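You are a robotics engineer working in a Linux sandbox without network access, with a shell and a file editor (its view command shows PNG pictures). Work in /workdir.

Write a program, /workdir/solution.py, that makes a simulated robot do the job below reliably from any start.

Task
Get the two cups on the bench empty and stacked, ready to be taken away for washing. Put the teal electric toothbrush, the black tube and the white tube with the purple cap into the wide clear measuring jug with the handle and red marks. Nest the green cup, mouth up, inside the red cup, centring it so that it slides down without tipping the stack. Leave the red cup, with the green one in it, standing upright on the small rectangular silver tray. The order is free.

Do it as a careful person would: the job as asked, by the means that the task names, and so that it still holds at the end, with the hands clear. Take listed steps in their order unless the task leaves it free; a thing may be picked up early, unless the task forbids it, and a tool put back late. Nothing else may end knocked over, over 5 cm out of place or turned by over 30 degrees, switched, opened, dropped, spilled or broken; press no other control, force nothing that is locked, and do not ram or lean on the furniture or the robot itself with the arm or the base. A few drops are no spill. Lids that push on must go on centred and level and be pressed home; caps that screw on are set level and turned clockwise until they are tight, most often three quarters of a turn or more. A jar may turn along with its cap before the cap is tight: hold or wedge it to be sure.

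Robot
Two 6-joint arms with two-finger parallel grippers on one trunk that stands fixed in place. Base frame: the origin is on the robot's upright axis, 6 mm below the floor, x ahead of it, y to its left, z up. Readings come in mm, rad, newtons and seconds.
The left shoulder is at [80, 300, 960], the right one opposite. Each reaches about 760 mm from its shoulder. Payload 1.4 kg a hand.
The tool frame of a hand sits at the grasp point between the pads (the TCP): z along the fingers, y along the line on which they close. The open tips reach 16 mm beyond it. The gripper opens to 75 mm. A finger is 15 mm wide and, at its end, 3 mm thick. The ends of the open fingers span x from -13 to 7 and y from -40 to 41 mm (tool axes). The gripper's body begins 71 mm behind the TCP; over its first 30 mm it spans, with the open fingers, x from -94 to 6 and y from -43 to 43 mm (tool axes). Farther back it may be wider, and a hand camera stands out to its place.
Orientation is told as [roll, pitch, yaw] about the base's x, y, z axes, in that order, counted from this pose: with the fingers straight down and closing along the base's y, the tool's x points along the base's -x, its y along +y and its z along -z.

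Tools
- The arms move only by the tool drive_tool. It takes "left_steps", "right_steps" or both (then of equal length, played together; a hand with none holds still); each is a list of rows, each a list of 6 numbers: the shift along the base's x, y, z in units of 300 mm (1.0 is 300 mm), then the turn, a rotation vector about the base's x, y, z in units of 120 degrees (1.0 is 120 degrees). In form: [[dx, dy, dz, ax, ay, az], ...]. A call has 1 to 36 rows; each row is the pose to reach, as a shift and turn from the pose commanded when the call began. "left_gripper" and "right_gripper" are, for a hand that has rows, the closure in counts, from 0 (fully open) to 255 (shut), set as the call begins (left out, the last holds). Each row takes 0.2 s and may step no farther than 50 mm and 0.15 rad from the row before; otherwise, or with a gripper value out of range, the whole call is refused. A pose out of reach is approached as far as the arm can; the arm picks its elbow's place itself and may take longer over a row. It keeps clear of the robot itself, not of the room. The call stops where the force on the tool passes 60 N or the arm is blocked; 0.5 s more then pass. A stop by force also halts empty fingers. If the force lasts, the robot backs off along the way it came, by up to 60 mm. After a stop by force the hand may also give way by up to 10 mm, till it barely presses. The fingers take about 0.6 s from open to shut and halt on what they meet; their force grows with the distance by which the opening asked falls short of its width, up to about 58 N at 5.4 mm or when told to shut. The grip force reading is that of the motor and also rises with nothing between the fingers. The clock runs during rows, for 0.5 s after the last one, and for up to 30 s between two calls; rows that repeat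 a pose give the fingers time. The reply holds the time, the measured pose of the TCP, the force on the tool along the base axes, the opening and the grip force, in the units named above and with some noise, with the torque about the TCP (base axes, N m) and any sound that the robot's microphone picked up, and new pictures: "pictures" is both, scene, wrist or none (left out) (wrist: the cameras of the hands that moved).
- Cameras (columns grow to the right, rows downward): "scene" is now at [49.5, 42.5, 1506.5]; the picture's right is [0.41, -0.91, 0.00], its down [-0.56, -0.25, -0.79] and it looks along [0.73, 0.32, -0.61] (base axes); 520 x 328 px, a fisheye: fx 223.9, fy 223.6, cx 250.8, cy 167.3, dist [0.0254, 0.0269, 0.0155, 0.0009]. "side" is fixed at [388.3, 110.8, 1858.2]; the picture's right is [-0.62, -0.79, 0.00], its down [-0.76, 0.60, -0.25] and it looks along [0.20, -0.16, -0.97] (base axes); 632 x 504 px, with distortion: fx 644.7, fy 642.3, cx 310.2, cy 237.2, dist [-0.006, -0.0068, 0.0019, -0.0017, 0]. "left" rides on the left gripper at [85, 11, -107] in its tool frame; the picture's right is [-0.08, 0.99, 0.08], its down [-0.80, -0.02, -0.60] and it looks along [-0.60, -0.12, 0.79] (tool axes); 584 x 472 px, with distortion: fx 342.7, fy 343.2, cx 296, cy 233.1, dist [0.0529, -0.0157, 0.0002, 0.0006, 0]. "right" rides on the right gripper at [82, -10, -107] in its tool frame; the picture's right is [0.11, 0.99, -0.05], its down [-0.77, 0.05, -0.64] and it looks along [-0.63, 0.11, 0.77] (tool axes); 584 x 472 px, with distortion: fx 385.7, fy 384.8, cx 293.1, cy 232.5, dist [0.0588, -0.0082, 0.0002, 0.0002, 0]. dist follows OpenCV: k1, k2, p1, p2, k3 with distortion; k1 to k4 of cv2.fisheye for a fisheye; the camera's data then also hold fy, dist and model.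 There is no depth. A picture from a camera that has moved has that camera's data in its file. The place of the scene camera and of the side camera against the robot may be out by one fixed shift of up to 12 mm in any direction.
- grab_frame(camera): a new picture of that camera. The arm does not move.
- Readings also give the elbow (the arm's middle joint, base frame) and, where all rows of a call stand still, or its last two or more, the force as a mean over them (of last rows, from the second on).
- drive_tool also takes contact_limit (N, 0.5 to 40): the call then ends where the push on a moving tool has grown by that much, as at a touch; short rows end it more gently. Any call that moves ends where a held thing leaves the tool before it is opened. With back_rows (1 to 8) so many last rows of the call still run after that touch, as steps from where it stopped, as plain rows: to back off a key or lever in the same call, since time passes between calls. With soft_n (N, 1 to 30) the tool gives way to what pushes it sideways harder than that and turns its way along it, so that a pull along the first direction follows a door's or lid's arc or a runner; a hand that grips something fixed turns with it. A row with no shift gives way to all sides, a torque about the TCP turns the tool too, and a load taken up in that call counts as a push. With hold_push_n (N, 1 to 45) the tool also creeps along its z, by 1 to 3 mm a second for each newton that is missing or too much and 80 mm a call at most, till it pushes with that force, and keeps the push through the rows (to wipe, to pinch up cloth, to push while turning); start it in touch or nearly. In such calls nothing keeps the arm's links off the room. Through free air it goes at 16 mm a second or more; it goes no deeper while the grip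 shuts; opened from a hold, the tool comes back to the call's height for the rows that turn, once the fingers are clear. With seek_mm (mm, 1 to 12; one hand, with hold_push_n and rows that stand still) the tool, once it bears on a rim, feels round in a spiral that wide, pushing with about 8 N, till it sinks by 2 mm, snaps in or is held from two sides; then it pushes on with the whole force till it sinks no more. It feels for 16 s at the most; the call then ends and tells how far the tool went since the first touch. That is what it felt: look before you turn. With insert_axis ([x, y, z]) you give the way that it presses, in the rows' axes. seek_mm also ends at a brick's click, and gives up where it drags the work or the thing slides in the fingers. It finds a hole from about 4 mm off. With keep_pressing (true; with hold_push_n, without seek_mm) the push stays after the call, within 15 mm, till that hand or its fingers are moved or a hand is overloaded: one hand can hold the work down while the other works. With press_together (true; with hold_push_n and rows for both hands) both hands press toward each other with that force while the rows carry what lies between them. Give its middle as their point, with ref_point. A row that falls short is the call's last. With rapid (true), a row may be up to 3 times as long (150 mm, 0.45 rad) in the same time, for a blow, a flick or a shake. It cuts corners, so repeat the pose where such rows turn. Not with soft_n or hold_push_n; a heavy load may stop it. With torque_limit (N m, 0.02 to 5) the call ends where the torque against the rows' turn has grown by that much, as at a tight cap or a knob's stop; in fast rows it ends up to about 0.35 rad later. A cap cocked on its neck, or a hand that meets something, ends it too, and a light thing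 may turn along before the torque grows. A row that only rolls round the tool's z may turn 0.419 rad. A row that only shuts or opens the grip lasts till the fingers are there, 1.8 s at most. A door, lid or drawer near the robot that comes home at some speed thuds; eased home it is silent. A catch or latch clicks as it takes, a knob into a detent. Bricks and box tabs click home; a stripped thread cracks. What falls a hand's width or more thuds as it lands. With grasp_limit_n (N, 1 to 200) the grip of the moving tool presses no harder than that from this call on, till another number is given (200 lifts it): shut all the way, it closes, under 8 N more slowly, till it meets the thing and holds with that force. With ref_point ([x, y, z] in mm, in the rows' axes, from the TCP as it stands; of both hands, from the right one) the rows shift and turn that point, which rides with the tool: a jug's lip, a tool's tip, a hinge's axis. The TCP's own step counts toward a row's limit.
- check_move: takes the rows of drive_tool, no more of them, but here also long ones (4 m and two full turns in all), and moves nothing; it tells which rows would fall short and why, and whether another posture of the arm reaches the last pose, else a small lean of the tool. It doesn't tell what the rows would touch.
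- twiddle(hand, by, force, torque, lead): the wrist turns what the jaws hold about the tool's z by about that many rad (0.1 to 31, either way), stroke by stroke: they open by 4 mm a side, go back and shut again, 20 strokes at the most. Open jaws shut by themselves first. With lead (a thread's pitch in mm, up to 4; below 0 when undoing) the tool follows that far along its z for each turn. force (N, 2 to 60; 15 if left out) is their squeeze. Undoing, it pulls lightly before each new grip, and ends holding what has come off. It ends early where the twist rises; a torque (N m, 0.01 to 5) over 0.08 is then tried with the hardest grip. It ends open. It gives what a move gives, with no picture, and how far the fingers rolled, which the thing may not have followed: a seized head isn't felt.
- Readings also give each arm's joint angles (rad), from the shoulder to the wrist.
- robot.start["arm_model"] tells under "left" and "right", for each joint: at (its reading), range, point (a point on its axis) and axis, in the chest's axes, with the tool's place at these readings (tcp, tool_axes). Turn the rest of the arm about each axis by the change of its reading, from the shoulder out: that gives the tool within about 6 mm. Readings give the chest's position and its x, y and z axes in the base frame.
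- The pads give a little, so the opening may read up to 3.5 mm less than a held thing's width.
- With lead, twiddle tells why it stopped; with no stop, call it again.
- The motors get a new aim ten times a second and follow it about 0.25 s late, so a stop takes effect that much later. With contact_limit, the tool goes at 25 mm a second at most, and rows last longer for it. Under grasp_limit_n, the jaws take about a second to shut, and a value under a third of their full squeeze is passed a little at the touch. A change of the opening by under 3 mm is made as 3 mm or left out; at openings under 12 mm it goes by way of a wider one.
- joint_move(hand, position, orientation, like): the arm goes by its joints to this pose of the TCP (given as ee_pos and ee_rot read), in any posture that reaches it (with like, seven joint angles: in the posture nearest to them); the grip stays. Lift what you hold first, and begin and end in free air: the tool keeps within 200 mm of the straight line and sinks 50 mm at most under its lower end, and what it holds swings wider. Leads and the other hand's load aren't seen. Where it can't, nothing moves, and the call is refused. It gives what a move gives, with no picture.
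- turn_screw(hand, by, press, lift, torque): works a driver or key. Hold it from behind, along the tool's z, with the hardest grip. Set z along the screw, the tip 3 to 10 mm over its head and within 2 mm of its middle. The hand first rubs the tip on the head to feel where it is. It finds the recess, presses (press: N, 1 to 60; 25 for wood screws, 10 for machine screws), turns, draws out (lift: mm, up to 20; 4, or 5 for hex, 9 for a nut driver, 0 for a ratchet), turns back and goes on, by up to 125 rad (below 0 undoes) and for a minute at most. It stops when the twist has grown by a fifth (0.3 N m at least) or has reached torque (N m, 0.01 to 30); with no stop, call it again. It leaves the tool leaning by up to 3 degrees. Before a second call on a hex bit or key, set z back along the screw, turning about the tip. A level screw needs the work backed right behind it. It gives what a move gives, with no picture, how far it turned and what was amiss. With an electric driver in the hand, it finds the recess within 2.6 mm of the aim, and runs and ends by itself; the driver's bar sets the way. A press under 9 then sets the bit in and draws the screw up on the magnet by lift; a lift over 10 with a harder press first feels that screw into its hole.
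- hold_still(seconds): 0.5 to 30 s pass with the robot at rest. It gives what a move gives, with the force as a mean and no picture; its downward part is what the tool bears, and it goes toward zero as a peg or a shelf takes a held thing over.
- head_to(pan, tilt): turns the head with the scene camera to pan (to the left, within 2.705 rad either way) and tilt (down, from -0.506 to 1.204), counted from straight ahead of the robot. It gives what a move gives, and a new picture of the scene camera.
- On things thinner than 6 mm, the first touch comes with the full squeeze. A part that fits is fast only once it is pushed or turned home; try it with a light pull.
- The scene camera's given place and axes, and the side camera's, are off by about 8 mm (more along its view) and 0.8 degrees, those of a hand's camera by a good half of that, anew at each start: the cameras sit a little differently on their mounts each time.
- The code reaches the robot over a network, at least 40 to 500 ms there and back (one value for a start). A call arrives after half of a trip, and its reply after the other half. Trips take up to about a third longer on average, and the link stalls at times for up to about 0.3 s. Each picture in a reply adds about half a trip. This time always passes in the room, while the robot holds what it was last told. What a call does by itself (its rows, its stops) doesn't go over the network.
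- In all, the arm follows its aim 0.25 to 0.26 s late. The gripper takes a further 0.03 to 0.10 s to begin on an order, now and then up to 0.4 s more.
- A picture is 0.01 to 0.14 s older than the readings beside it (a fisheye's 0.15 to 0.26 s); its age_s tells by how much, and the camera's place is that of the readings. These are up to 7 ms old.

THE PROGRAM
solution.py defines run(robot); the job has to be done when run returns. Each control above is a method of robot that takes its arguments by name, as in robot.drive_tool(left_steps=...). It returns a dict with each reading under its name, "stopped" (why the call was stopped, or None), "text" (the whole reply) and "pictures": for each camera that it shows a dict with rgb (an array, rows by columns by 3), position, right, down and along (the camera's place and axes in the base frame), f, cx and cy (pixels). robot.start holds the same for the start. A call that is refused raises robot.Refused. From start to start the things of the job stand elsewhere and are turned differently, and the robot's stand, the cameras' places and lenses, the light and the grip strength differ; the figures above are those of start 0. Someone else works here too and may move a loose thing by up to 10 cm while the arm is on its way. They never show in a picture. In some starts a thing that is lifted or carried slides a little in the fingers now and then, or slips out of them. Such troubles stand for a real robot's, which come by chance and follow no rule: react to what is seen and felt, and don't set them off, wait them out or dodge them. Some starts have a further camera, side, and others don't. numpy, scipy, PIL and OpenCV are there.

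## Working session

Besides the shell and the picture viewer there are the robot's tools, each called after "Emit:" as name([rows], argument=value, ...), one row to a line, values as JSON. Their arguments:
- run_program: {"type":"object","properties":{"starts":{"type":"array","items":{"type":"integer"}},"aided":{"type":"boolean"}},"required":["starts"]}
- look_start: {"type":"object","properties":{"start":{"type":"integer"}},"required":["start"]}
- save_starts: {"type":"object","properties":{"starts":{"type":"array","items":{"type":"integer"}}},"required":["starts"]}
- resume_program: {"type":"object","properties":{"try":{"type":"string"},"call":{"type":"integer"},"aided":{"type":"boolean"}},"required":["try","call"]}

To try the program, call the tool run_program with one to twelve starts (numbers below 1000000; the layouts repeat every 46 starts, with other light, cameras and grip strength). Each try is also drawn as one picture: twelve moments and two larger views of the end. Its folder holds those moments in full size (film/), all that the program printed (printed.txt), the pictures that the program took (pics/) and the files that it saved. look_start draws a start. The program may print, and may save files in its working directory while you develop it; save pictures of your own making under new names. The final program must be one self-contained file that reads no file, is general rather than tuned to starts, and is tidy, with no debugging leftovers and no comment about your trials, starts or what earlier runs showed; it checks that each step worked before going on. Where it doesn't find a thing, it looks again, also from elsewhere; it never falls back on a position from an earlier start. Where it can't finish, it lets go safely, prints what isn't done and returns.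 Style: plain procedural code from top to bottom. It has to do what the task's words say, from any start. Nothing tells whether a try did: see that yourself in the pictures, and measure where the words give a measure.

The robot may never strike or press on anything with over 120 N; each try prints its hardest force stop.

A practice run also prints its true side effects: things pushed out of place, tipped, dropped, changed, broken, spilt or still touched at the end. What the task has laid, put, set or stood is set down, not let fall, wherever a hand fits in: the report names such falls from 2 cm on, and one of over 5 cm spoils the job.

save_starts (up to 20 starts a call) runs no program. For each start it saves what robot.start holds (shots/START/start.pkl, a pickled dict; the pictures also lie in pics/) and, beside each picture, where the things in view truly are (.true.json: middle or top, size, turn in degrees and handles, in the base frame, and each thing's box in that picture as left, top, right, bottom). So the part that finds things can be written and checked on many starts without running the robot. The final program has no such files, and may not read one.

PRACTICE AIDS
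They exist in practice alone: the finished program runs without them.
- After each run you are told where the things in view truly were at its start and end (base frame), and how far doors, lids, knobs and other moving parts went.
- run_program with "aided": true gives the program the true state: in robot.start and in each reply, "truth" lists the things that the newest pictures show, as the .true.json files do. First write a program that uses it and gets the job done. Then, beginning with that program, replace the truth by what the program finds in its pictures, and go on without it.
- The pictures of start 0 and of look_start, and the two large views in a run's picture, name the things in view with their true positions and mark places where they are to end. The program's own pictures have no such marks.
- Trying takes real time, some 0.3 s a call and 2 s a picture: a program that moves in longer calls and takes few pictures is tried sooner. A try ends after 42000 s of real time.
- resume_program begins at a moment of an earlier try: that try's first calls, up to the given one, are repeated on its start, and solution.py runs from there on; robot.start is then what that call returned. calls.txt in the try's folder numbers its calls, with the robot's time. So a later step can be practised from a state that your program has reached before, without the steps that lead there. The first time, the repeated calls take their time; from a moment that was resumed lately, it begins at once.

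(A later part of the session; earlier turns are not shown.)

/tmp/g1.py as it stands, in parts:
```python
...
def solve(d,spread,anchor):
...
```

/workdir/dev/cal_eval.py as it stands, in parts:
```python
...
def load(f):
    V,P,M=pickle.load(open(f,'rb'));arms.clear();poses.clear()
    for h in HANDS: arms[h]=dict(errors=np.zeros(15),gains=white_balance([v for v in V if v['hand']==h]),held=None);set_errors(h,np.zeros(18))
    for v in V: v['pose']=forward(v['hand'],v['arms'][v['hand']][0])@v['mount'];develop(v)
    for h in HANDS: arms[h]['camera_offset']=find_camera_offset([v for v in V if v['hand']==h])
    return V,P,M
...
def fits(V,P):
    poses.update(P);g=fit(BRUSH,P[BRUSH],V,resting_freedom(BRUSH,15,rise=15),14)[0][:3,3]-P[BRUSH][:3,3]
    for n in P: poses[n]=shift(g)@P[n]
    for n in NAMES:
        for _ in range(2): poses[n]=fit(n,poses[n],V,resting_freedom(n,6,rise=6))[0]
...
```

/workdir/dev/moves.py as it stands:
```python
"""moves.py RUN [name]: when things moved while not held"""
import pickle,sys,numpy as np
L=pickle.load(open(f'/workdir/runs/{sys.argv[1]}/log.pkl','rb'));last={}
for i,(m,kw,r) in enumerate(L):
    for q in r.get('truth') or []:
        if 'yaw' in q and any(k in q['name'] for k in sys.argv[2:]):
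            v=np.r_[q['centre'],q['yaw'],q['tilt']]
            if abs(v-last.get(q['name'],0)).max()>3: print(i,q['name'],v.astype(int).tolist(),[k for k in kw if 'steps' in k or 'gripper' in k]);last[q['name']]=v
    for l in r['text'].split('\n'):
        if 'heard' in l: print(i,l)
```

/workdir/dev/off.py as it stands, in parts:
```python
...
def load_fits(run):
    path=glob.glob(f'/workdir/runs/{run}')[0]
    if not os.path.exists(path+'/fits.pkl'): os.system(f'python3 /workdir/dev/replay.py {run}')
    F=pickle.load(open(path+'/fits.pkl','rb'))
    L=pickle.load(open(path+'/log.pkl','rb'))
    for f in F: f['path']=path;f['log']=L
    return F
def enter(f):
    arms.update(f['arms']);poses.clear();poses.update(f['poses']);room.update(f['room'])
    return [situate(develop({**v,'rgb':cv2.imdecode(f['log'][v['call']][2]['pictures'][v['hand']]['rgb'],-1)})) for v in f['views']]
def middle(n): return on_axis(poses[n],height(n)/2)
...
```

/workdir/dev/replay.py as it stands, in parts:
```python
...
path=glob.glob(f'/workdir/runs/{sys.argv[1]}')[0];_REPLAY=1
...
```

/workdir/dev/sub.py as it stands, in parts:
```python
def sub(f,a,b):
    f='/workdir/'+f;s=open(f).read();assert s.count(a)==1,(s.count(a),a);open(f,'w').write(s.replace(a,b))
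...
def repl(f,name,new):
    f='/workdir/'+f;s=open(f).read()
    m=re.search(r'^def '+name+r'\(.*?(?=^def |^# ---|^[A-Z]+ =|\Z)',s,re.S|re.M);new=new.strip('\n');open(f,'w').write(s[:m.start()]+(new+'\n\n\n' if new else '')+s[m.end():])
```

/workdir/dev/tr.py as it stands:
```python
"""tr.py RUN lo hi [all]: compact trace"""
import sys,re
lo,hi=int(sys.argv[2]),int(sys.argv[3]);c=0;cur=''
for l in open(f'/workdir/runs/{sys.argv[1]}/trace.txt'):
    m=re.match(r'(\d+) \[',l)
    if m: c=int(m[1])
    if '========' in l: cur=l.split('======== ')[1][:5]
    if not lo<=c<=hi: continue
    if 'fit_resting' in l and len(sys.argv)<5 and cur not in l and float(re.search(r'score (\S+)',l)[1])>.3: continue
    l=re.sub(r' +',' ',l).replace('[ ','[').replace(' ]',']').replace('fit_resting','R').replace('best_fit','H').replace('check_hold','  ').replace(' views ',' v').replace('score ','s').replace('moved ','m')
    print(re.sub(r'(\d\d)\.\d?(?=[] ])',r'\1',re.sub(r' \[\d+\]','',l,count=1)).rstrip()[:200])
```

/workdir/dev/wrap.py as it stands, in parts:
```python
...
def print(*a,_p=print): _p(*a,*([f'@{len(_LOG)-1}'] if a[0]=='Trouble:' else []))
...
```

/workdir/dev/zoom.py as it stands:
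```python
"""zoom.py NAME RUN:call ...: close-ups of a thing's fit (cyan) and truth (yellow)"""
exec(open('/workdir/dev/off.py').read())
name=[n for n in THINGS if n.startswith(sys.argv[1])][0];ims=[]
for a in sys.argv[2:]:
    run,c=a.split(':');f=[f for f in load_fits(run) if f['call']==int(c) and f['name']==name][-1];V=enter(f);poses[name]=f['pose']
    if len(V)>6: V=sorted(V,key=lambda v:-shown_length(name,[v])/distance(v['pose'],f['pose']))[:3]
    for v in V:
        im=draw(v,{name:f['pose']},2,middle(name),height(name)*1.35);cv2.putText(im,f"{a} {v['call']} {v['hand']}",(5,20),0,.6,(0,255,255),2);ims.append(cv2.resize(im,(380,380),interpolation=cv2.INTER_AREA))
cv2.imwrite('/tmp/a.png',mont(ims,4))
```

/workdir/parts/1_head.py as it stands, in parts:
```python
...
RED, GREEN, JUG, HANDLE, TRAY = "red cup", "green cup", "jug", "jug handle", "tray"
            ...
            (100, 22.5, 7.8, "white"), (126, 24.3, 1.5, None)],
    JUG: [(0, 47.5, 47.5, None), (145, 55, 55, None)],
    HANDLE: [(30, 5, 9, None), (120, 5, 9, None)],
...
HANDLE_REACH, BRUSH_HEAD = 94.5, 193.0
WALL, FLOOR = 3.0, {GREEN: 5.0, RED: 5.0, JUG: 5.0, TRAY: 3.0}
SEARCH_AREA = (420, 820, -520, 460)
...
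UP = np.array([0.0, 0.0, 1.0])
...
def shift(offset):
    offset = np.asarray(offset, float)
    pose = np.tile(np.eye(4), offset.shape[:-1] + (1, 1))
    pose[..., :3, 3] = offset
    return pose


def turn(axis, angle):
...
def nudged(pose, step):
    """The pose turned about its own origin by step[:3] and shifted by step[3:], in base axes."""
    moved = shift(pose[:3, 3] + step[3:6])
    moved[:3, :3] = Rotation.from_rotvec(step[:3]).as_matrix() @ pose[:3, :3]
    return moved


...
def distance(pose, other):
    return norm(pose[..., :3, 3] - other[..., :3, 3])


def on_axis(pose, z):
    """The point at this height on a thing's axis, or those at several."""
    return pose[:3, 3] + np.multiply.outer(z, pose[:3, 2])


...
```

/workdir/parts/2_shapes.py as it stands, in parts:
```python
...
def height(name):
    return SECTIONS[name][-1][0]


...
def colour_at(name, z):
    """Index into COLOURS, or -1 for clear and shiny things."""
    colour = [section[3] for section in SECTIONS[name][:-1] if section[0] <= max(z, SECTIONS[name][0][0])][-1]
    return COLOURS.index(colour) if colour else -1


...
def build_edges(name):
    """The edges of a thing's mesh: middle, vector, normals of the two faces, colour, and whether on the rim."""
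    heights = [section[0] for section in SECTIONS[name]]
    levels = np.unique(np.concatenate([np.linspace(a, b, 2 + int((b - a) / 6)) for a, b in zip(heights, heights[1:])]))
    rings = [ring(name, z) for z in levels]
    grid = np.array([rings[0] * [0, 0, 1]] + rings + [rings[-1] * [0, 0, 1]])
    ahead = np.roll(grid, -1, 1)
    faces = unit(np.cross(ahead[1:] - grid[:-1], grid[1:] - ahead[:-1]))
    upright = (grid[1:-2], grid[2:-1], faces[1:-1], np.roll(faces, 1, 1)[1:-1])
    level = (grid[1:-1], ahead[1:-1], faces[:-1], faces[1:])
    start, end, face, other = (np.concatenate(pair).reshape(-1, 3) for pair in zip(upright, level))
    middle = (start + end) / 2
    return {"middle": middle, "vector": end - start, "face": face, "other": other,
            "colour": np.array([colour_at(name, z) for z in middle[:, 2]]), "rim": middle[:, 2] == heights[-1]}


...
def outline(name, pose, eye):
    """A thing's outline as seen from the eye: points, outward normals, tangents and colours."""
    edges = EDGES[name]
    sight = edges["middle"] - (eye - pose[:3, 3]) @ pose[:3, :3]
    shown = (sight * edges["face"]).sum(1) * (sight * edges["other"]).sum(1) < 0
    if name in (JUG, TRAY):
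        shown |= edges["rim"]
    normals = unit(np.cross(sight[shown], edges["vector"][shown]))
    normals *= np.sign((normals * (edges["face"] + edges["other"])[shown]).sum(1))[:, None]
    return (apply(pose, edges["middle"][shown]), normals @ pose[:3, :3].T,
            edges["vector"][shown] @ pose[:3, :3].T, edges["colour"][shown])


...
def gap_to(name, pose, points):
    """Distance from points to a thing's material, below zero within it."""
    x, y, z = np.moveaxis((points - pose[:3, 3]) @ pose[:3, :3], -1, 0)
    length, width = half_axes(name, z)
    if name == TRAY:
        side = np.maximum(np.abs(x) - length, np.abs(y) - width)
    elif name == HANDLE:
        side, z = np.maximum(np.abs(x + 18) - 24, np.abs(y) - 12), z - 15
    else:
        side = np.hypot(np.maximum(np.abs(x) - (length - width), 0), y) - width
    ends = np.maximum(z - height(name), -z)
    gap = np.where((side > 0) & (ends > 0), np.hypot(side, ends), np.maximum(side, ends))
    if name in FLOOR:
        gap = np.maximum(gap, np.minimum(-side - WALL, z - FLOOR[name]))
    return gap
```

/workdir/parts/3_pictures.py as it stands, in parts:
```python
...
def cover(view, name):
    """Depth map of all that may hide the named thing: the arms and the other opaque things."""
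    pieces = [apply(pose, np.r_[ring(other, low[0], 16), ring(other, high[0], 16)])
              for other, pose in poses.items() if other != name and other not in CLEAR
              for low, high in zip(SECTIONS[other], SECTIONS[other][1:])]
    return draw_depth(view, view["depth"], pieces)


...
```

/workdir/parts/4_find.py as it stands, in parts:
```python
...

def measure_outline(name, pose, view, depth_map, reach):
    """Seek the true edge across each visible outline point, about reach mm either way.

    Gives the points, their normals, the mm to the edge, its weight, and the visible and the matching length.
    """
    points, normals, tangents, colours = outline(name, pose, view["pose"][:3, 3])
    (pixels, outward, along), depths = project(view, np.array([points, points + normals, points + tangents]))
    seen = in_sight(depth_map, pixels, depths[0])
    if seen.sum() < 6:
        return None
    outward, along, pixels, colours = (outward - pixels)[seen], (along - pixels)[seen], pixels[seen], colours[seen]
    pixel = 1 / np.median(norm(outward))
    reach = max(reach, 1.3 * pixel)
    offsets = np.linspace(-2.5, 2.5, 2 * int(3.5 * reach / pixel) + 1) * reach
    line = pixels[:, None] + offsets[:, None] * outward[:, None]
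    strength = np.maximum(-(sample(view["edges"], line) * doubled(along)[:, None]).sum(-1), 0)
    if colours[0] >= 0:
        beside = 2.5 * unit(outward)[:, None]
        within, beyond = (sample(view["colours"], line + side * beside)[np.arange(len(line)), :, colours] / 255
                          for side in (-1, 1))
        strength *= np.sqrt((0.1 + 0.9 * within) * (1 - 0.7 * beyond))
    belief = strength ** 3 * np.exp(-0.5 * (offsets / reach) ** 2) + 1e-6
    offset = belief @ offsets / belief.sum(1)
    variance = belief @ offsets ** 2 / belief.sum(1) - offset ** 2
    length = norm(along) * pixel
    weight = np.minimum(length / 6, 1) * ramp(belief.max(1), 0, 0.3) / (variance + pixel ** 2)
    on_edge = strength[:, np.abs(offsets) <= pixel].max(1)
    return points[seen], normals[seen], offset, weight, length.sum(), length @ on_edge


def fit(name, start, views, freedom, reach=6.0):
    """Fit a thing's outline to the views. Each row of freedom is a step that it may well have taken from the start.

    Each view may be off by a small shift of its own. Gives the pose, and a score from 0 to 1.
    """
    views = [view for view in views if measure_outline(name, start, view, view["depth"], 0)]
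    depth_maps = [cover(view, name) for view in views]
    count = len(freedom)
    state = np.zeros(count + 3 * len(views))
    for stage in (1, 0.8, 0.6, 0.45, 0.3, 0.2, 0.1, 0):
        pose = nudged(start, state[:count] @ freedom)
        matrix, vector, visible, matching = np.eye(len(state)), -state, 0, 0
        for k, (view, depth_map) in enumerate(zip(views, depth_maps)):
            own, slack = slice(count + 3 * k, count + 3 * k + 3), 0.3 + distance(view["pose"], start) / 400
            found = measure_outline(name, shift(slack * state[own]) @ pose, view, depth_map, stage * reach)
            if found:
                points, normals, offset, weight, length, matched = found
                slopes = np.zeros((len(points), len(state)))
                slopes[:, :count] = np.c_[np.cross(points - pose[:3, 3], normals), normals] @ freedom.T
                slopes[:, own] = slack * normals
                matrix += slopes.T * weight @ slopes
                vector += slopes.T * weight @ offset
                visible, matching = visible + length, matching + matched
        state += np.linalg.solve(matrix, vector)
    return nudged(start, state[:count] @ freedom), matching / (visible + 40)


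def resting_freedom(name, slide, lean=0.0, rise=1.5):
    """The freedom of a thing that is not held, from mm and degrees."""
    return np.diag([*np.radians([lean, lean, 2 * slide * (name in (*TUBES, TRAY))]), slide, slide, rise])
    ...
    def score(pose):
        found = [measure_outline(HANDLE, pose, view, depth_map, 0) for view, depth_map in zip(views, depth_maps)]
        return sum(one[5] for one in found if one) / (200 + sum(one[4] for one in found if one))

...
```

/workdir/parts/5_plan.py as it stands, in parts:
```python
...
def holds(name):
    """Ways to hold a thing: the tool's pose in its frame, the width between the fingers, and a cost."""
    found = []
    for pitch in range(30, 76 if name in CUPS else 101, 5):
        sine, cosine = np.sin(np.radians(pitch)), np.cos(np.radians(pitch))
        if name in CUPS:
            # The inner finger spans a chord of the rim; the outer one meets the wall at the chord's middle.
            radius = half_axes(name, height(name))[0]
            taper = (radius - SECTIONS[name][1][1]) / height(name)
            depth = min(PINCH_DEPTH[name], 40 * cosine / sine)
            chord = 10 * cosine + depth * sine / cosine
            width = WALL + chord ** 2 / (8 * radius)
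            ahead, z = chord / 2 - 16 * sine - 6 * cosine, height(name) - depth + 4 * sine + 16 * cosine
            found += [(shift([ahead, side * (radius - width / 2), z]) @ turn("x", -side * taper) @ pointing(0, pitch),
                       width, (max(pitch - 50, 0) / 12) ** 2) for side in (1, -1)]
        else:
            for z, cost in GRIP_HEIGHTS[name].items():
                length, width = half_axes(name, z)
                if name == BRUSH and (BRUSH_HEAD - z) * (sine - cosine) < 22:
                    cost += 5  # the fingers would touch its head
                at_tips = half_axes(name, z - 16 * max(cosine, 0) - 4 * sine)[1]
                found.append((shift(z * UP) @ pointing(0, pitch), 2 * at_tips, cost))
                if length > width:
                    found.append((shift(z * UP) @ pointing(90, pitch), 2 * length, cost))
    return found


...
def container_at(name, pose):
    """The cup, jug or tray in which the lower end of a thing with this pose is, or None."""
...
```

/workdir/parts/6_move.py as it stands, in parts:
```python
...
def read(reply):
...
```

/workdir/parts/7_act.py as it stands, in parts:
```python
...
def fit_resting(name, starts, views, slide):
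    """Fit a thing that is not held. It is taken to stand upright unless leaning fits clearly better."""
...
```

```bash
cd /workdir && grep -n "========" runs/020_start22/trace.txt | cut -c1-170; python3 dev/tr.py 020_start22 235 310; python3 dev/moves.py 020_start22 mug "red cup" | tail -14
```

```text
11:50 [50] plan_move ======== white tube right cost 11.8 width 47 [ 691.9 -121.5  940.6] h5 p55 stop None
44:99 [60] plan_move ======== toothbrush right cost 2.7 width 8 [541.3  14.9 990.9] h8 p85 stop None
83:146 [65] plan_move ======== black tube right cost 11.1 width 55 [ 668.4   38.5 1002.5] h3 p85 stop None
124:193 [69] plan_move ======== red cup left cost 7.5 width 7 [682.5  69.  910.5] h-25 p60 stop None
161:243 [75] plan_move ======== green cup left cost 20.0 width 5 [545.6  47.  908.2] h-18 p55 stop None
223:319 [81] plan_move ======== green cup left cost inf width 4 [758.8 -52.7 832.3] h69 p76 stop None
226:322 [81] plan_move ======== green cup left cost inf width 4 [758.8 -52.7 832.3] h69 p76 stop None
237 H red c [664 183 878] tilt 0.3 err [-3.5 2.6 1.5] ttilt 1 s0.53 m0.5 v2
237    False gap 7.7 hold [17 29 89] h-21 p60
239 set_fingers left 17 -> 16 F 0.4
243 R red c [666 182 875] tilt 0.0 err [-4.6 1.2 2.] ttilt 0 s0.59 m3.2 v2
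243 plan_move ======== green cup left cost 20 width 5 [545 47 908] h-18 p55 stop None
244 set_fingers left 27 -> 26 F 0.2
252 R green [542 15 865] tilt 0.0 err [1.8 1. 1.] ttilt 0 s0.41 m1.3 v3
255 R green [543 15 866] tilt 0.0 err [2.9 0.4 1.9] ttilt 0 s0.39 m1.5 v2
257 set_fingers left 0 -> 6.0 F 35.0
258 glide left miss [-2.9 2.8 -8.] [0.9 1. -0.3] lead [0. -0.5 -0.3 -1.1 0. 0.] F [-0.5, -0.1, -3.6]
259 settle left miss [-0.3 0.1 -2.4] [0.4 0.4 0.] lead [-0.1 -0.6 -0.6 -1.3 -0.1 -0.2] F [-1.1, 0.8, -4.4]
261 H green [542 14 889] tilt 2.1 err [1.1 0.6 1.9] ttilt 0 s0.39 m4.9 v2
261    False gap 6.1 hold [5.7 30 87] h-18 p55
270 H green [664 179 983] tilt 1.4 err [-0.4 0.6 2.1] ttilt 1 s0.45 m2.2 v3
270    True gap 6.1 hold [6.9 32 87] h-20 p55
278 H green [668 173 976] tilt 0.4 err [1. -0. 1.9] ttilt 0 s0.46 m1.8 v2
278    False gap 6.1 hold [6.9 32 87] h-20 p55
279 glide left miss [5.2 -0.9 18] [-0.8 -2.9 0.2] lead [0.1 -0.7 -0.8 -1.7 0.1 -0.4] F [6.8, -2.2, 2.7]
279 settle left miss [5.2 -0.9 18] [-0.8 -2.9 0.2] lead [0.1 -0.7 -0.8 -1.7 0.1 -0.4] F [6.8, -2.2, 2.7]
281 H green [675 171 965] tilt 3.6 err [1.3 0.7 1.7] ttilt 4 s0.44 m2.6 v2
281    False gap 6.0 hold [6.9 32 87] h-20 p55
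Trouble: the green cup doesn't go in @282
289 H green [668 174 988] tilt 0.4 err [0.5 0.4 1.7] ttilt 1 s0.45 m1.2 v3
289    True gap 6.0 hold [7. 33 86] h-20 p55
293 H green [670 175 977] tilt 0.6 err [1.7 -0.1 2.1] ttilt 1 s0.36 m2.2 v2
293    False gap 6.0 hold [7. 33 86] h-20 p55
294 glide left miss [2.8 -1.1 8.6] [-0.6 -1.3 -0.2] lead [0.1 -0.7 -0.8 -1.7 0.1 -0.4] F [3.3, -0.7, -0.4]
298 H green [671 177 947] tilt 0.4 err [1.2 0.1 1.3] ttilt 1 s0.41 m1.1 v2
298    False gap 6.0 hold [7. 33 86] h-20 p55
301 settle left miss [0.7 1.2 1.6] [0.2 -0.3 0.1] lead [0.1 -0.3 -0.9 -1.4 0.2 -0.5] F [0.7, -0.2, -0.6]
303 H green [669 178 895] tilt 0.8 err [-1. -0.3 2.4] ttilt 1 s0.42 m1.7 v2
303    False gap 6.0 hold [7. 33 86] h-20 p55
304 glide left miss [2.7 0.9 7.4] [0.1 -0.9 0.1] lead [0.1 -0.3 -0.9 -1.4 0.2 -0.5] F [-0.8, -0.2, 1.4]
305 set_fingers left 15 -> 15 F 0.0
309 R green [672 177 875] tilt 1.0 err [0.1 -1.3 -16] ttilt 2 s0.00 m0.0 v2
258 rinse mug [538, 16, 885, 114, 1] ['left_steps']
259 rinse mug [542, 14, 891, 114, 0] ['left_steps']
265 rinse mug [665, 179, 984, 133, 1] ['left_steps']
271 rinse mug [665, 175, 984, 132, 1] ['left_steps']
272 rinse mug [665, 175, 976, 132, 1] ['left_steps']
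279 rinse mug [675, 171, 967, 132, 4] ['left_steps']
282 rinse mug [674, 173, 993, 132, 4] ['left_steps']
285 rinse mug [668, 174, 990, 132, 1] ['left_steps']
291 rinse mug [669, 176, 978, 132, 1] ['left_steps']
294 rinse mug [673, 174, 957, 131, 2] ['left_steps']
295 rinse mug [667, 179, 946, 132, 1] ['left_steps']
296 rinse mug [671, 177, 949, 132, 1] ['left_steps']
299 rinse mug [672, 178, 897, 132, 1] ['left_steps']
305 red cup [672, 179, 877, 114, 0] ['left_steps', 'left_gripper']
```

```bash
cd /workdir && python3 dev/tr.py 020_start12 395 500 | cut -c1-150 | grep -v "R tooth\|R jug" | head -60; cat > dev/endcups.py <<'E'
import pickle,sys,glob,numpy as np
for p in sys.argv[1:]:
    L=pickle.load(open(p+'/log.pkl','rb'));T={};rel=None
    for i,(m,kw,r) in enumerate(L):
        if 'red cup' in T and 'rinse mug' in T and any('gripper' in k for k in kw):
            d=np.array(T['rinse mug']['centre'])-T['red cup']['centre']
            if np.hypot(*d[:2])<15 and rel is None: rel=(i,d.round(1).tolist(),T['rinse mug']['tilt'],T['red cup']['tilt'])
        for q in r.get('truth') or []: T[q['name']]=q
    g,r=T['rinse mug'],T['red cup'];print(p[5:],'rel',rel,'end',(np.array(g['centre'])-r['centre']).round(1).tolist(),'tilt',g['tilt'],r['tilt'],'dyaw',(g['yaw']-r['yaw'])%360,(g['yaw']-r['yaw'])%36)
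E
python3 dev/endcups.py runs/01[3-6]_* runs/020_*
```

```text
395 R red c [588 151 882] tilt 0.0 err [-2.6 0. 1.3] ttilt 0 s0.22 m2.2 v2
395 R green [593 148 881] tilt 1.6 err [1.4 -1.5 -17] ttilt 2 s0.00 m0.0 v2
408 R red c [589 152 883] tilt 0.0 err [-1.7 1.2 2.5] ttilt 0 s0.27 m32 v6
408 R red c [543 159 874] tilt 77 err [-47 7.8 -5.9] ttilt 0 s0.12 m231 v6
408 R green [738 39 871] tilt 0.0 err [145 -110 -26] ttilt 2 s0.06 m6.3 v6
408 R green [566 343 844] tilt 108 err [-26 193 -53] ttilt 2 s0.18 m5.3 v6
408 plan_move ======== green cup left cost inf width 4 [553 397 833] h-108 p79 stop None
428 R green [569 339 839] tilt 113 err [-22 189 -59] ttilt 2 s0.14 m5.0 v4
440 R green [661 169 871] tilt 0.0 err [69 19 -26] ttilt 2 s0.13 m1.2 v6
440 R green [729 174 854] tilt 95 err [137 24 -44] ttilt 2 s0.08 m60 v6
446 R green [797 -202 872] tilt 0.0 err [204 -352 -26] ttilt 2 s0.09 m2.9 v8
446 R green [809 208 856] tilt 92 err [216 58 -41] ttilt 2 s0.07 m2.0 v8
Trouble: the green cup can't be found @446
446 plan_move ======== red cup left cost 3.2 width 4 [580 183 935] h6 p35 stop None
447 set_fingers left 26 -> 26 F 0.1
450 R red c [586 145 893] tilt 0.0 err [-5.1 -5.4 12] ttilt 0 s0.37 m5.0 v1
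457 R red c [586 149 892] tilt 0.0 err [-4.7 -2.2 11] ttilt 0 s0.35 m3.1 v3
461 R red c [586 150 891] tilt 0.0 err [-4.2 -0.9 10] ttilt 0 s0.32 m1.4 v2
464 set_fingers left 0 -> 9.6 F 34.9
470 H red c [582 150 896] tilt 0.4 err [-1.2 -1.1 1.7] ttilt 1 s0.40 m11 v2
470    False gap 9.6 hold [-9.1 35 91] h6 p35
478 H red c [588 156 897] tilt 1.9 err [-2. -1.7 1.1] ttilt 1 s0.36 m11 v3
478    True gap 9.6 hold [-8.9 33 102] h15 p36
485 H red c [593 157 899] tilt 0.8 err [-2.2 -1.1 1.4] ttilt 1 s0.32 m1.5 v2
485    False gap 9.6 hold [-8.9 33 102] h15 p36
488 H red c [596 157 889] tilt 0.5 err [0.6 -0.5 -4.] ttilt 1 s0.31 m7.9 v2
488    False gap 9.6 hold [-8.9 33 102] h15 p36
491 H red c [596 157 886] tilt 5.4 err [0.8 -0.7 3.6] ttilt 1 s0.29 m8.1 v2
491    False gap 9.6 hold [-8.9 33 102] h15 p36
492 glide left miss [2. -0.7 6.] [-0.2 -1. -0.1] lead [-0. -1.2 -0.3 -1.8 0.1 -0.4] F [5.6, -1.0, 1.4]
493 set_fingers left 19 -> 18 F 0.0
497 R red c [598 156 881] tilt 0.0 err [-3.1 -0.9 1.1] ttilt 0 s0.28 m3.1 v2
013_start0 rel None end [-115.0, -20.0, -5.0] tilt 0 0 dyaw 337.0 13.0
013_start1 rel None end [-128.0, -12.0, -5.0] tilt 0 0 dyaw 9.0 9.0
013_start2 rel None end [-143.0, -3.0, -5.0] tilt 0 0 dyaw 21.0 21.0
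013_start3 rel None end [-112.0, -4.0, -5.0] tilt 0 0 dyaw 4.0 4.0
014_start0 rel (301, [1.0, 1.0, 19.0], 3, 0) end [0.0, 0.0, 0.0] tilt 0 0 dyaw 321.0 33.0
014_start1 rel None end [-128.0, -12.0, -5.0] tilt 0 0 dyaw 9.0 9.0
015_start1 rel (285, [-2.0, 0.0, 20.0], 1, 0) end [-1.0, 0.0, 0.0] tilt 0 0 dyaw 0.0 0.0
015_start6 rel (337, [0.0, -1.0, 19.0], 1, 1) end [-1.0, 0.0, 0.0] tilt 0 0 dyaw 38.0 2.0
016_start17 rel (335, [1.0, 1.0, 16.0], 2, 0) end [0.0, 0.0, 0.0] tilt 0 0 dyaw 34.0 34.0
016_start2 rel (296, [0.0, -1.0, 20.0], 0, 0) end [0.0, 0.0, 0.0] tilt 0 0 dyaw 36.0 0.0
016_start20 rel (336, [-2.0, 1.0, 27.0], 0, 0) end [0.0, 1.0, 0.0] tilt 0 0 dyaw 0.0 0.0
016_start3 rel (292, [0.0, -1.0, 20.0], 1, 0) end [1.0, 0.0, 0.0] tilt 0 0 dyaw 2.0 2.0
016_start4 rel None end [2685.0, 112691.0, -60851.0] tilt 60 0 dyaw 52.0 16.0
016_start5 rel (285, [0.0, 0.0, 22.0], 1, 0) end [0.0, -1.0, 0.0] tilt 0 0 dyaw 320.0 32.0
016_start7 rel (283, [0.0, 0.0, 18.0], 0, 0) end [0.0, 0.0, 0.0] tilt 0 0 dyaw 0.0 0.0
016_start8 rel (289, [-1.0, -1.0, 20.0], 2, 0) end [0.0, 0.0, 0.0] tilt 0 0 dyaw 3.0 3.0
020_start10 rel None end [-96.0, -171.0, -9.0] tilt 0 0 dyaw 313.0 25.0
020_start11 rel (330, [0.0, -2.0, 18.0], 1, 0) end [0.0, 1.0, 0.0] tilt 0 0 dyaw 0.0 0.0
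020_start12 rel (391, [1.0, -2.0, 22.0], 2, 2) end [0.0, -1.0, 18.0] tilt 2 0 dyaw 18.0 18.0
020_start13 rel (289, [0.0, -1.0, 19.0], 1, 0) end [0.0, 0.0, 0.0] tilt 0 0 dyaw 4.0 4.0
020_start14 rel (297, [-1.0, 1.0, 21.0], 1, 0) end [-1.0, 0.0, 0.0] tilt 0 0 dyaw 325.0 1.0
020_start15 rel (286, [-1.0, -1.0, 18.0], 0, 0) end [0.0, 0.0, 0.0] tilt 0 0 dyaw 3.0 3.0
020_start16 rel (316, [-1.0, -1.0, 21.0], 1, 0) end [1.0, 0.0, 0.0] tilt 0 0 dyaw 358.0 34.0
020_start18 rel (312, [1.0, -1.0, 18.0], 1, 0) end [0.0, 1.0, 0.0] tilt 0 0 dyaw 288.0 0.0
020_start19 rel (293, [0.0, -1.0, 20.0], 1, 0) end [0.0, 0.0, 0.0] tilt 0 0 dyaw 1.0 1.0
020_start21 rel None end [-110.0, -22.0, -5.0] tilt 0 0 dyaw 11.0 11.0
020_start22 rel (305, [2.0, 0.0, 19.0], 1, 1) end [1.0, -1.0, 18.0] tilt 2 0 dyaw 18.0 18.0
020_start9 rel (290, [0.0, 0.0, 24.0], 0, 0) end [0.0, 0.0, 0.0] tilt 0 0 dyaw 40.0 4.0
```

```bash
cd /workdir && python3 dev/tr.py 020_start22 262 310 all | grep "red c\|green\|tray" | cut -c1-150; grep gauge runs/020_start{12,22}/trace.txt; python3 dev/moves.py 020_start22 "red cup" | tail -4; python3 dev/tr.py 020_start12 335 395 all | grep "red c\|green" | cut -c1-150;  python3 dev/moves.py 020_start12 "red cup" mug | awk '$1>240 && $1<400'; cat /tmp/replay.txt
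```

```text
264 R red c [667 179 875] tilt 0.0 err [-3.7 -1.6 1.1] ttilt 0 s0.59 m3.0 v1
264 R tray [663 184 828] tilt 0.0 err [-2.9 2.4 -1.9] ttilt 0 s0.51 m3.1 v1
270 H green [664 179 983] tilt 1.4 err [-0.4 0.6 2.1] ttilt 1 s0.45 m2.2 v3
270 R red c [667 175 874] tilt 0.0 err [-4.3 -5.6 1.] ttilt 0 s0.52 m6.8 v3
270 R tray [665 184 828] tilt 0.0 err [-1.3 2.2 -2.6] ttilt 0 s0.49 m2.8 v3
278 H green [668 173 976] tilt 0.4 err [1. -0. 1.9] ttilt 0 s0.46 m1.8 v2
278 R tray [666 182 827] tilt 0.0 err [0. 0.7 -3.2] ttilt 0 s0.48 m2.4 v2
281 H green [675 171 965] tilt 3.6 err [1.3 0.7 1.7] ttilt 4 s0.44 m2.6 v2
281 R tray [666 182 827] tilt 0.0 err [0. 0.6 -3.2] ttilt 0 s0.47 m2.4 v2
Trouble: the green cup doesn't go in @282
284 R red c [669 175 876] tilt 0.0 err [-2. -5.1 2.4] ttilt 0 s0.49 m2.8 v1
284 R tray [665 184 828] tilt 0.0 err [-0.9 2.3 -2.] ttilt 0 s0.52 m3.0 v1
289 H green [668 174 988] tilt 0.4 err [0.5 0.4 1.7] ttilt 1 s0.45 m1.2 v3
289 R red c [669 177 875] tilt 0.0 err [-2.1 -3.3 1.8] ttilt 0 s0.53 m3.3 v3
289 R tray [666 184 829] tilt 0.0 err [-0.1 2.2 -1.5] ttilt 0 s0.57 m3.4 v3
293 H green [670 175 977] tilt 0.6 err [1.7 -0.1 2.1] ttilt 1 s0.36 m2.2 v2
293 R tray [666 182 829] tilt 0.0 err [-0.4 1. -1.4] ttilt 0 s0.52 m2.3 v2
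298 H green [671 177 947] tilt 0.4 err [1.2 0.1 1.3] ttilt 1 s0.41 m1.1 v2
298 R red c [669 178 876] tilt 0.0 err [-1. -0.9 2.8] ttilt 0 s0.47 m1.7 v2
298 R tray [666 183 829] tilt 0.0 err [-0.5 1.1 -1.6] ttilt 0 s0.51 m2.3 v2
303 H green [669 178 895] tilt 0.8 err [-1. -0.3 2.4] ttilt 1 s0.42 m1.7 v2
303 R red c [666 179 877] tilt 0.0 err [-4.1 0.5 2.5] ttilt 0 s0.51 m3.9 v2
303 R tray [666 183 829] tilt 0.0 err [-0. 1.2 -1.4] ttilt 0 s0.53 m2.7 v2
309 R red c [667 179 878] tilt 0.0 err [-3.7 -0.3 4.3] ttilt 0 s0.34 m3.6 v2
309 R green [672 177 875] tilt 1.0 err [0.1 -1.3 -16] ttilt 2 s0.00 m0.0 v2
309 R tray [667 183 829] tilt 0.0 err [0.5 1.5 -1.5] ttilt 0 s0.54 m3.2 v2
runs/020_start12/trace.txt:50 [33] survey bench 829.4 gauge [-0.9  1.3 -0.3]
runs/020_start22/trace.txt:50 [32] survey bench 822.0 gauge [-0.5 -0.2 -3.1]
228 red cup [669, 181, 891, 110, 1] ['left_steps']
234 red cup [670, 181, 883, 110, 1] ['left_steps']
238 red cup [671, 180, 878, 110, 1] ['left_steps']
305 red cup [672, 179, 877, 114, 0] ['left_steps', 'left_gripper']
340 H green [586 158 985] tilt 1.1 err [1.7 -1.6 -0.1] ttilt 1 s0.52 m3.8 v3
340 R red c [588 152 881] tilt 0.0 err [-4.2 -4.5 0.6] ttilt 0 s0.49 m3.8 v3
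350 H green [589 151 981] tilt 1.3 err [3.7 -1. -1.1] ttilt 1 s0.46 m2.8 v2
359 H green [595 148 963] tilt 2.6 err [2.3 -1. -2.3] ttilt 2 s0.47 m2.0 v2
Trouble: the green cup doesn't go in @360
363 R red c [589 149 881] tilt 0.0 err [-2.8 -4.1 1.2] ttilt 0 s0.44 m3.6 v1
368 H green [584 151 989] tilt 1.4 err [0.8 -1.2 0.7] ttilt 1 s0.52 m2.3 v3
368 R red c [587 149 881] tilt 0.0 err [-4.6 -4. 1.] ttilt 0 s0.46 m3.7 v3
374 H green [589 151 981] tilt 2.0 err [2.9 -0.9 -0.2] ttilt 0 s0.48 m4.0 v2
380 H green [590 150 951] tilt 1.4 err [2.1 -1.4 -0.8] ttilt 0 s0.42 m2.9 v2
380 R red c [586 152 881] tilt 0.0 err [-1.5 -1.1 1.] ttilt 0 s0.42 m3.0 v2
389 H green [592 150 902] tilt 2.7 err [1. -0.1 -0.2] ttilt 1 s0.39 m1.8 v2
389 R red c [588 151 882] tilt 0.0 err [-3. -0.5 0.7] ttilt 2 s0.34 m2.6 v2
395 R red c [588 151 882] tilt 0.0 err [-2.6 0. 1.3] ttilt 0 s0.22 m2.2 v2
395 R green [593 148 881] tilt 1.6 err [1.4 -1.5 -17] ttilt 2 s0.00 m0.0 v2
262 red cup [650, 18, 878, 80, 1] ['left_steps', 'left_gripper']
263 red cup [651, 18, 910, 80, 1] ['left_steps']
269 red cup [597, 156, 910, 101, 0] ['left_steps']
276 red cup [596, 156, 905, 101, 1] ['left_steps']
280 red cup [594, 157, 900, 101, 0] ['left_steps']
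283 red cup [594, 157, 888, 101, 0] ['left_steps']
286 red cup [595, 156, 882, 101, 1] ['left_steps']
328 rinse mug [538, 33, 873, 107, 2] ['left_steps', 'left_gripper']
329 rinse mug [535, 34, 897, 107, 1] ['left_steps']
330 rinse mug [538, 31, 905, 107, 2] ['left_steps']
335 rinse mug [586, 159, 986, 121, 1] ['left_steps']
341 rinse mug [586, 151, 990, 117, 1] ['left_steps']
342 rinse mug [584, 152, 980, 117, 1] ['left_steps']
343 rinse mug [588, 151, 988, 117, 0] ['left_steps']
344 rinse mug [588, 151, 980, 117, 0] ['left_steps']
346 rinse mug [588, 151, 986, 117, 0] ['left_steps']
351 rinse mug [590, 150, 966, 117, 1] ['left_steps']
356 rinse mug [594, 148, 966, 117, 2] ['left_steps']
360 rinse mug [591, 150, 991, 117, 1] ['left_steps']
360 red cup [593, 152, 881, 99, 0] ['left_steps']
364 rinse mug [585, 151, 990, 117, 1] ['left_steps']
370 rinse mug [587, 153, 982, 119, 1] ['left_steps']
375 rinse mug [587, 151, 955, 119, 0] ['left_steps']
377 rinse mug [586, 151, 951, 119, 1] ['left_steps']
377 red cup [589, 152, 881, 99, 0] ['left_steps']
381 rinse mug [590, 150, 904, 118, 0] ['left_steps']
390 rinse mug [594, 148, 904, 118, 2] ['left_steps']
390 red cup [593, 150, 882, 100, 2] ['left_steps']
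391 rinse mug [594, 149, 899, 120, 2] ['left_steps', 'left_gripper']
```

```bash
cd /workdir && while [ ! -f runs/020_start12/fits.pkl ] || [ ! -f runs/020_start22/fits.pkl ]; do sleep 5; done; sleep 3; python3 dev/zoom.py red 020_start22:243 020_start22:270 020_start22:303 020_start22:309 020_start12:340
```

```text
(no output)
```

View /tmp/a.png

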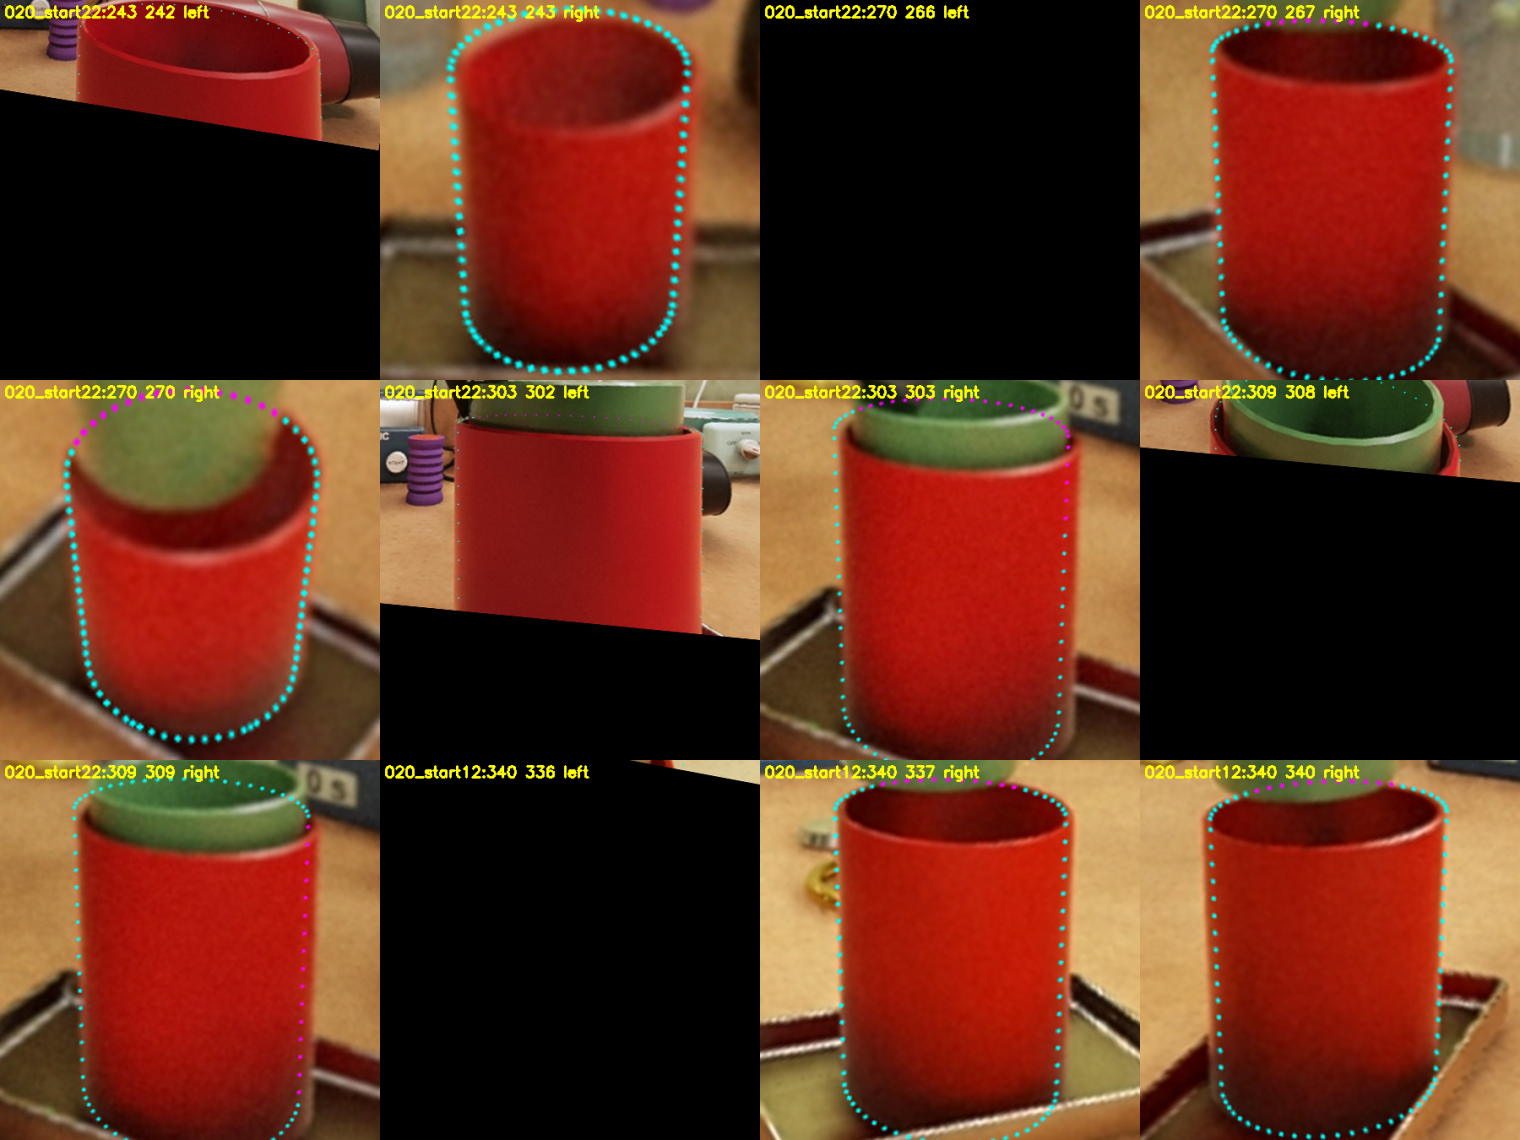

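```bash
cd /workdir && cat /tmp/replay.txt; python3 - <<'E'
import sys;sys.path.insert(0,'dev')
from sub import *
sub('parts/1_head.py','JUG: [(0, 47.5, 47.5, None), (145, 55, 55, None)],','JUG: [(0, 49.3, 49.3, None), (145, 57, 57, None)],')
sub('parts/1_head.py','WALL, FLOOR = 3.0, {GREEN: 5.0, RED: 5.0, JUG: 5.0, TRAY: 3.0}','WALL = {GREEN: 3.0, RED: 3.0, JUG: 5.0, TRAY: 3.0}\nFLOOR = {GREEN: 5.0, RED: 5.0, JUG: 5.0, TRAY: 3.0}')
sub('parts/2_shapes.py','-side - WALL,','-side - WALL[name],')
sub('parts/5_plan.py','width = WALL +','width = WALL[name] +')
sub('parts/2_shapes.py','''"""The edges of a thing's mesh: middle, vector, normals of the two faces, colour, and whether on the rim."""''','''"""The edges of a thing's mesh: middle, vector, normals of the two faces, colour, and whether it always shows."""''')
sub('parts/2_shapes.py','''    return {"middle": middle, "vector": end - start, "face": face, "other": other,
            "colour": np.array([colour_at(name, z) for z in middle[:, 2]]), "rim": middle[:, 2] == heights[-1]}''','''    return {"middle": middle, "vector": end - start, "face": face, "other": other,
            "colour": np.array([colour_at(name, z) for z in middle[:, 2]]),
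            "always": middle[:, 2] == {JUG: heights[0], TRAY: heights[-1]}.get(name, -1)}''')
sub('parts/2_shapes.py','''    shown = (sight * edges["face"]).sum(1) * (sight * edges["other"]).sum(1) < 0
    if name in (JUG, TRAY):
        shown |= edges["rim"]
''','''    shown = edges["always"] | ((sight * edges["face"]).sum(1) * (sight * edges["other"]).sum(1) < 0)
''')
repl('parts/4_find.py','fit','''
def fit(name, start, views, freedom, reach=6.0):
    """Fit a thing's outline to the views. Each row of freedom is a step that it may well have taken from the start.

    Each view may be off by a small shift of its own, and its blur may swell the thing. Gives the pose and a score.
    """
    views = [view for view in views if measure_outline(name, start, view, view["depth"], 0)]
    depth_maps = [cover(view, name) for view in views]
    count = len(freedom)
    state = np.zeros(count + 4 * len(views))
    for stage in (1, 0.8, 0.6, 0.45, 0.3, 0.2, 0.1, 0):
        pose = nudged(start, state[:count] @ freedom)
        matrix, vector, visible, matching = np.eye(len(state)), -state, 0, 0
        for k, (view, depth_map) in enumerate(zip(views, depth_maps)):
            own, away = slice(count + 4 * k, count + 4 * k + 4), distance(view["pose"], start)
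            slack = np.array([SLACK[0] + away / SLACK[1]] * 3 + [SLACK[2] + away / SLACK[3]])
            *offset, swell = slack * state[own]
            found = measure_outline(name, shift(offset) @ pose, view, depth_map, stage * reach, swell)
            if found:
                points, normals, offset, weight, length, matched = found
                slopes = np.zeros((len(points), len(state)))
                slopes[:, :count] = np.c_[np.cross(points - pose[:3, 3], normals), normals] @ freedom.T
                slopes[:, own] = slack * np.c_[normals, np.ones(len(points))]
                matrix += slopes.T * weight @ slopes
                vector += slopes.T * weight @ offset
                visible, matching = visible + length, matching + matched
        state += np.linalg.solve(matrix, vector)
    return nudged(start, state[:count] @ freedom), matching / (visible + 40)
''')
sub('parts/4_find.py','def measure_outline(name, pose, view, depth_map, reach):','def measure_outline(name, pose, view, depth_map, reach, swell=0.0):')
sub('parts/4_find.py','''    (pixels, outward, along), depths =''','''    points = points + swell * normals
    (pixels, outward, along), depths =''')
E
cat > dev/bench.py <<'E'
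"""bench.py PART 'variant' ...: accuracy of the refits of resting things against the truth"""
exec(open('/workdir/dev/off.py').read())
runs=sorted(os.path.basename(os.path.dirname(p)) for p in glob.glob('/workdir/runs/0[2-9]*/fits.pkl'))
R=[]
for run in runs[int(sys.argv[1])::2]:
    F=load_fits(run);rng=np.random.default_rng(1)
    for k,f in enumerate(F[:-1]):
        n=f['name'];t=f['truth'].get(n)
        if not 2<=len(f['views'])<=4 or not t or t['tilt']>1 or any(a['held']==n for a in f['arms'].values()): continue
        if not np.allclose(F[k+1]['poses'][n],f['pose']) or f['score']>.99: continue
        V=enter(f);c=np.array(t['centre'])+f['g']-height(n)/2*UP-(1.75*UP if n==TRAY else 0)
        if n==JUG: c[:2]-=14*np.array([np.cos(np.radians(t['yaw'])),np.sin(np.radians(t['yaw']))])
        s0=shift(c+rng.normal(0,1.5,3)*[1,1,.7])@turn('z',np.radians(t['yaw']));row=[]
        for var in sys.argv[2:]:
            exec(var);p,s=fit_resting(n,[s0],V,globals().get('SL',2.5));row.append([*(on_axis(p,height(n)*.8)-c-height(n)*.8*UP),s])
        R.append((run,f['call'],n+(' on tray' if n==RED and container_at(n,s0) else ' in jug' if container_at(n,s0)==JUG else ''),np.array(row)))
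pickle.dump(R,open(f'/tmp/r{sys.argv[1]}.pkl','wb'))
E
cat > dev/bench.sh <<'E'
python3 /workdir/dev/bench.py 0 "$@" & python3 /workdir/dev/bench.py 1 "$@"; wait
python3 - <<'P'
import pickle,numpy as np
R=pickle.load(open('/tmp/r0.pkl','rb'))+pickle.load(open('/tmp/r1.pkl','rb'))
for n in sorted({r[2] for r in R}):
    A=np.array([r[3] for r in R if r[2]==n]);h=np.hypot(A[...,0],A[...,1])
    print(f'{n:18}{len(A):3}',' | '.join(f"{np.sqrt((h[:,k]**2).mean()):.1f} max {h[:,k].max():4.1f} z{A[:,k,2].mean():+.1f} s{A[:,k,3].min():.2f}/{A[:,k,3].mean():.2f}" for k in range(A.shape[1])))
P
E
while pgrep -f replay.py >/dev/null; do sleep 5; done; cat /tmp/replay.txt | wc -l
```

```text
/workdir/runs/020_start22 328 328 155
/workdir/runs/020_start12 524 524 237
10
```

```bash
cd /workdir && time bash dev/bench.sh "SL=2.5;SLACK=(.3,400,0,1e9)" "SLACK=(.3,400,.1,700)" "SLACK=(.3,400,.2,350)" "SLACK=(.3,250,.1,700)" "SLACK=(.3,400,.1,700);SL=1.5"
```

```text
black tube         17 1.4 max  2.7 z-0.3 s0.45/0.58 | 1.4 max  2.7 z-0.2 s0.45/0.59 | 1.5 max  3.2 z-0.1 s0.45/0.58 | 1.4 max  2.4 z-0.2 s0.45/0.59 | 1.4 max  2.8 z-0.3 s0.45/0.59
black tube in jug  24 1.7 max  3.8 z+0.3 s0.56/0.70 | 1.6 max  2.6 z+0.1 s0.56/0.70 | 1.8 max  3.6 z+0.1 s0.55/0.70 | 1.5 max  2.3 z-0.0 s0.56/0.70 | 1.4 max  2.2 z+0.1 s0.56/0.70
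green cup          26 1.9 max  3.9 z+0.8 s0.00/0.35 | 1.9 max  3.9 z+0.8 s0.00/0.35 | 1.8 max  3.9 z+0.8 s0.00/0.35 | 2.0 max  4.2 z+0.7 s0.00/0.35 | 1.6 max  3.9 z+0.8 s0.00/0.35
jug                46 3.4 max  8.4 z+1.5 s0.43/0.50 | 2.0 max  4.2 z+1.0 s0.43/0.51 | 1.9 max  4.5 z+0.9 s0.44/0.51 | 1.9 max  3.5 z+0.8 s0.44/0.51 | 1.7 max  3.3 z+0.9 s0.44/0.51
red cup            21 2.9 max  5.4 z+1.5 s0.47/0.57 | 1.6 max  3.5 z+0.7 s0.46/0.58 | 1.2 max  3.5 z+0.4 s0.46/0.58 | 1.9 max  3.9 z+0.7 s0.47/0.58 | 1.4 max  2.9 z+0.7 s0.46/0.58
red cup on tray    48 2.9 max  6.1 z+1.4 s0.27/0.47 | 2.0 max  3.8 z+0.7 s0.29/0.47 | 1.8 max  3.9 z+0.4 s0.30/0.48 | 2.2 max  4.8 z+0.7 s0.30/0.48 | 1.6 max  3.4 z+0.7 s0.29/0.47
toothbrush         19 1.9 max  3.3 z-0.4 s0.40/0.53 | 1.8 max  3.2 z-0.2 s0.40/0.53 | 1.7 max  3.2 z-0.1 s0.40/0.53 | 1.9 max  3.1 z-0.1 s0.40/0.53 | 1.6 max  2.7 z-0.2 s0.40/0.53
toothbrush in jug  34 1.8 max  4.0 z-0.5 s0.41/0.57 | 1.8 max  4.0 z-0.3 s0.41/0.57 | 1.8 max  4.0 z-0.3 s0.41/0.57 | 1.8 max  3.7 z-0.3 s0.41/0.57 | 1.8 max  3.9 z-0.5 s0.41/0.57
tray               16 2.0 max  3.5 z+1.2 s0.45/0.54 | 1.7 max  3.0 z+0.6 s0.45/0.56 | 1.6 max  2.9 z+0.3 s0.43/0.56 | 1.7 max  2.7 z+0.5 s0.45/0.56 | 1.3 max  1.9 z+0.6 s0.45/0.56
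white tube         21 1.5 max  4.0 z+1.3 s0.33/0.54 | 1.2 max  2.3 z+1.1 s0.33/0.55 | 1.2 max  2.6 z+1.0 s0.31/0.54 | 1.1 max  2.2 z+0.9 s0.35/0.55 | 1.0 max  2.0 z+1.1 s0.33/0.55
white tube in jug  43 1.9 max  4.4 z+0.1 s0.30/0.56 | 1.8 max  4.3 z-0.0 s0.30/0.57 | 1.8 max  4.8 z-0.1 s0.30/0.56 | 1.7 max  4.6 z-0.1 s0.30/0.57 | 1.5 max  3.8 z-0.1 s0.30/0.57
real	0m55.546s
user	1m48.171s
sys	0m0.636s
```

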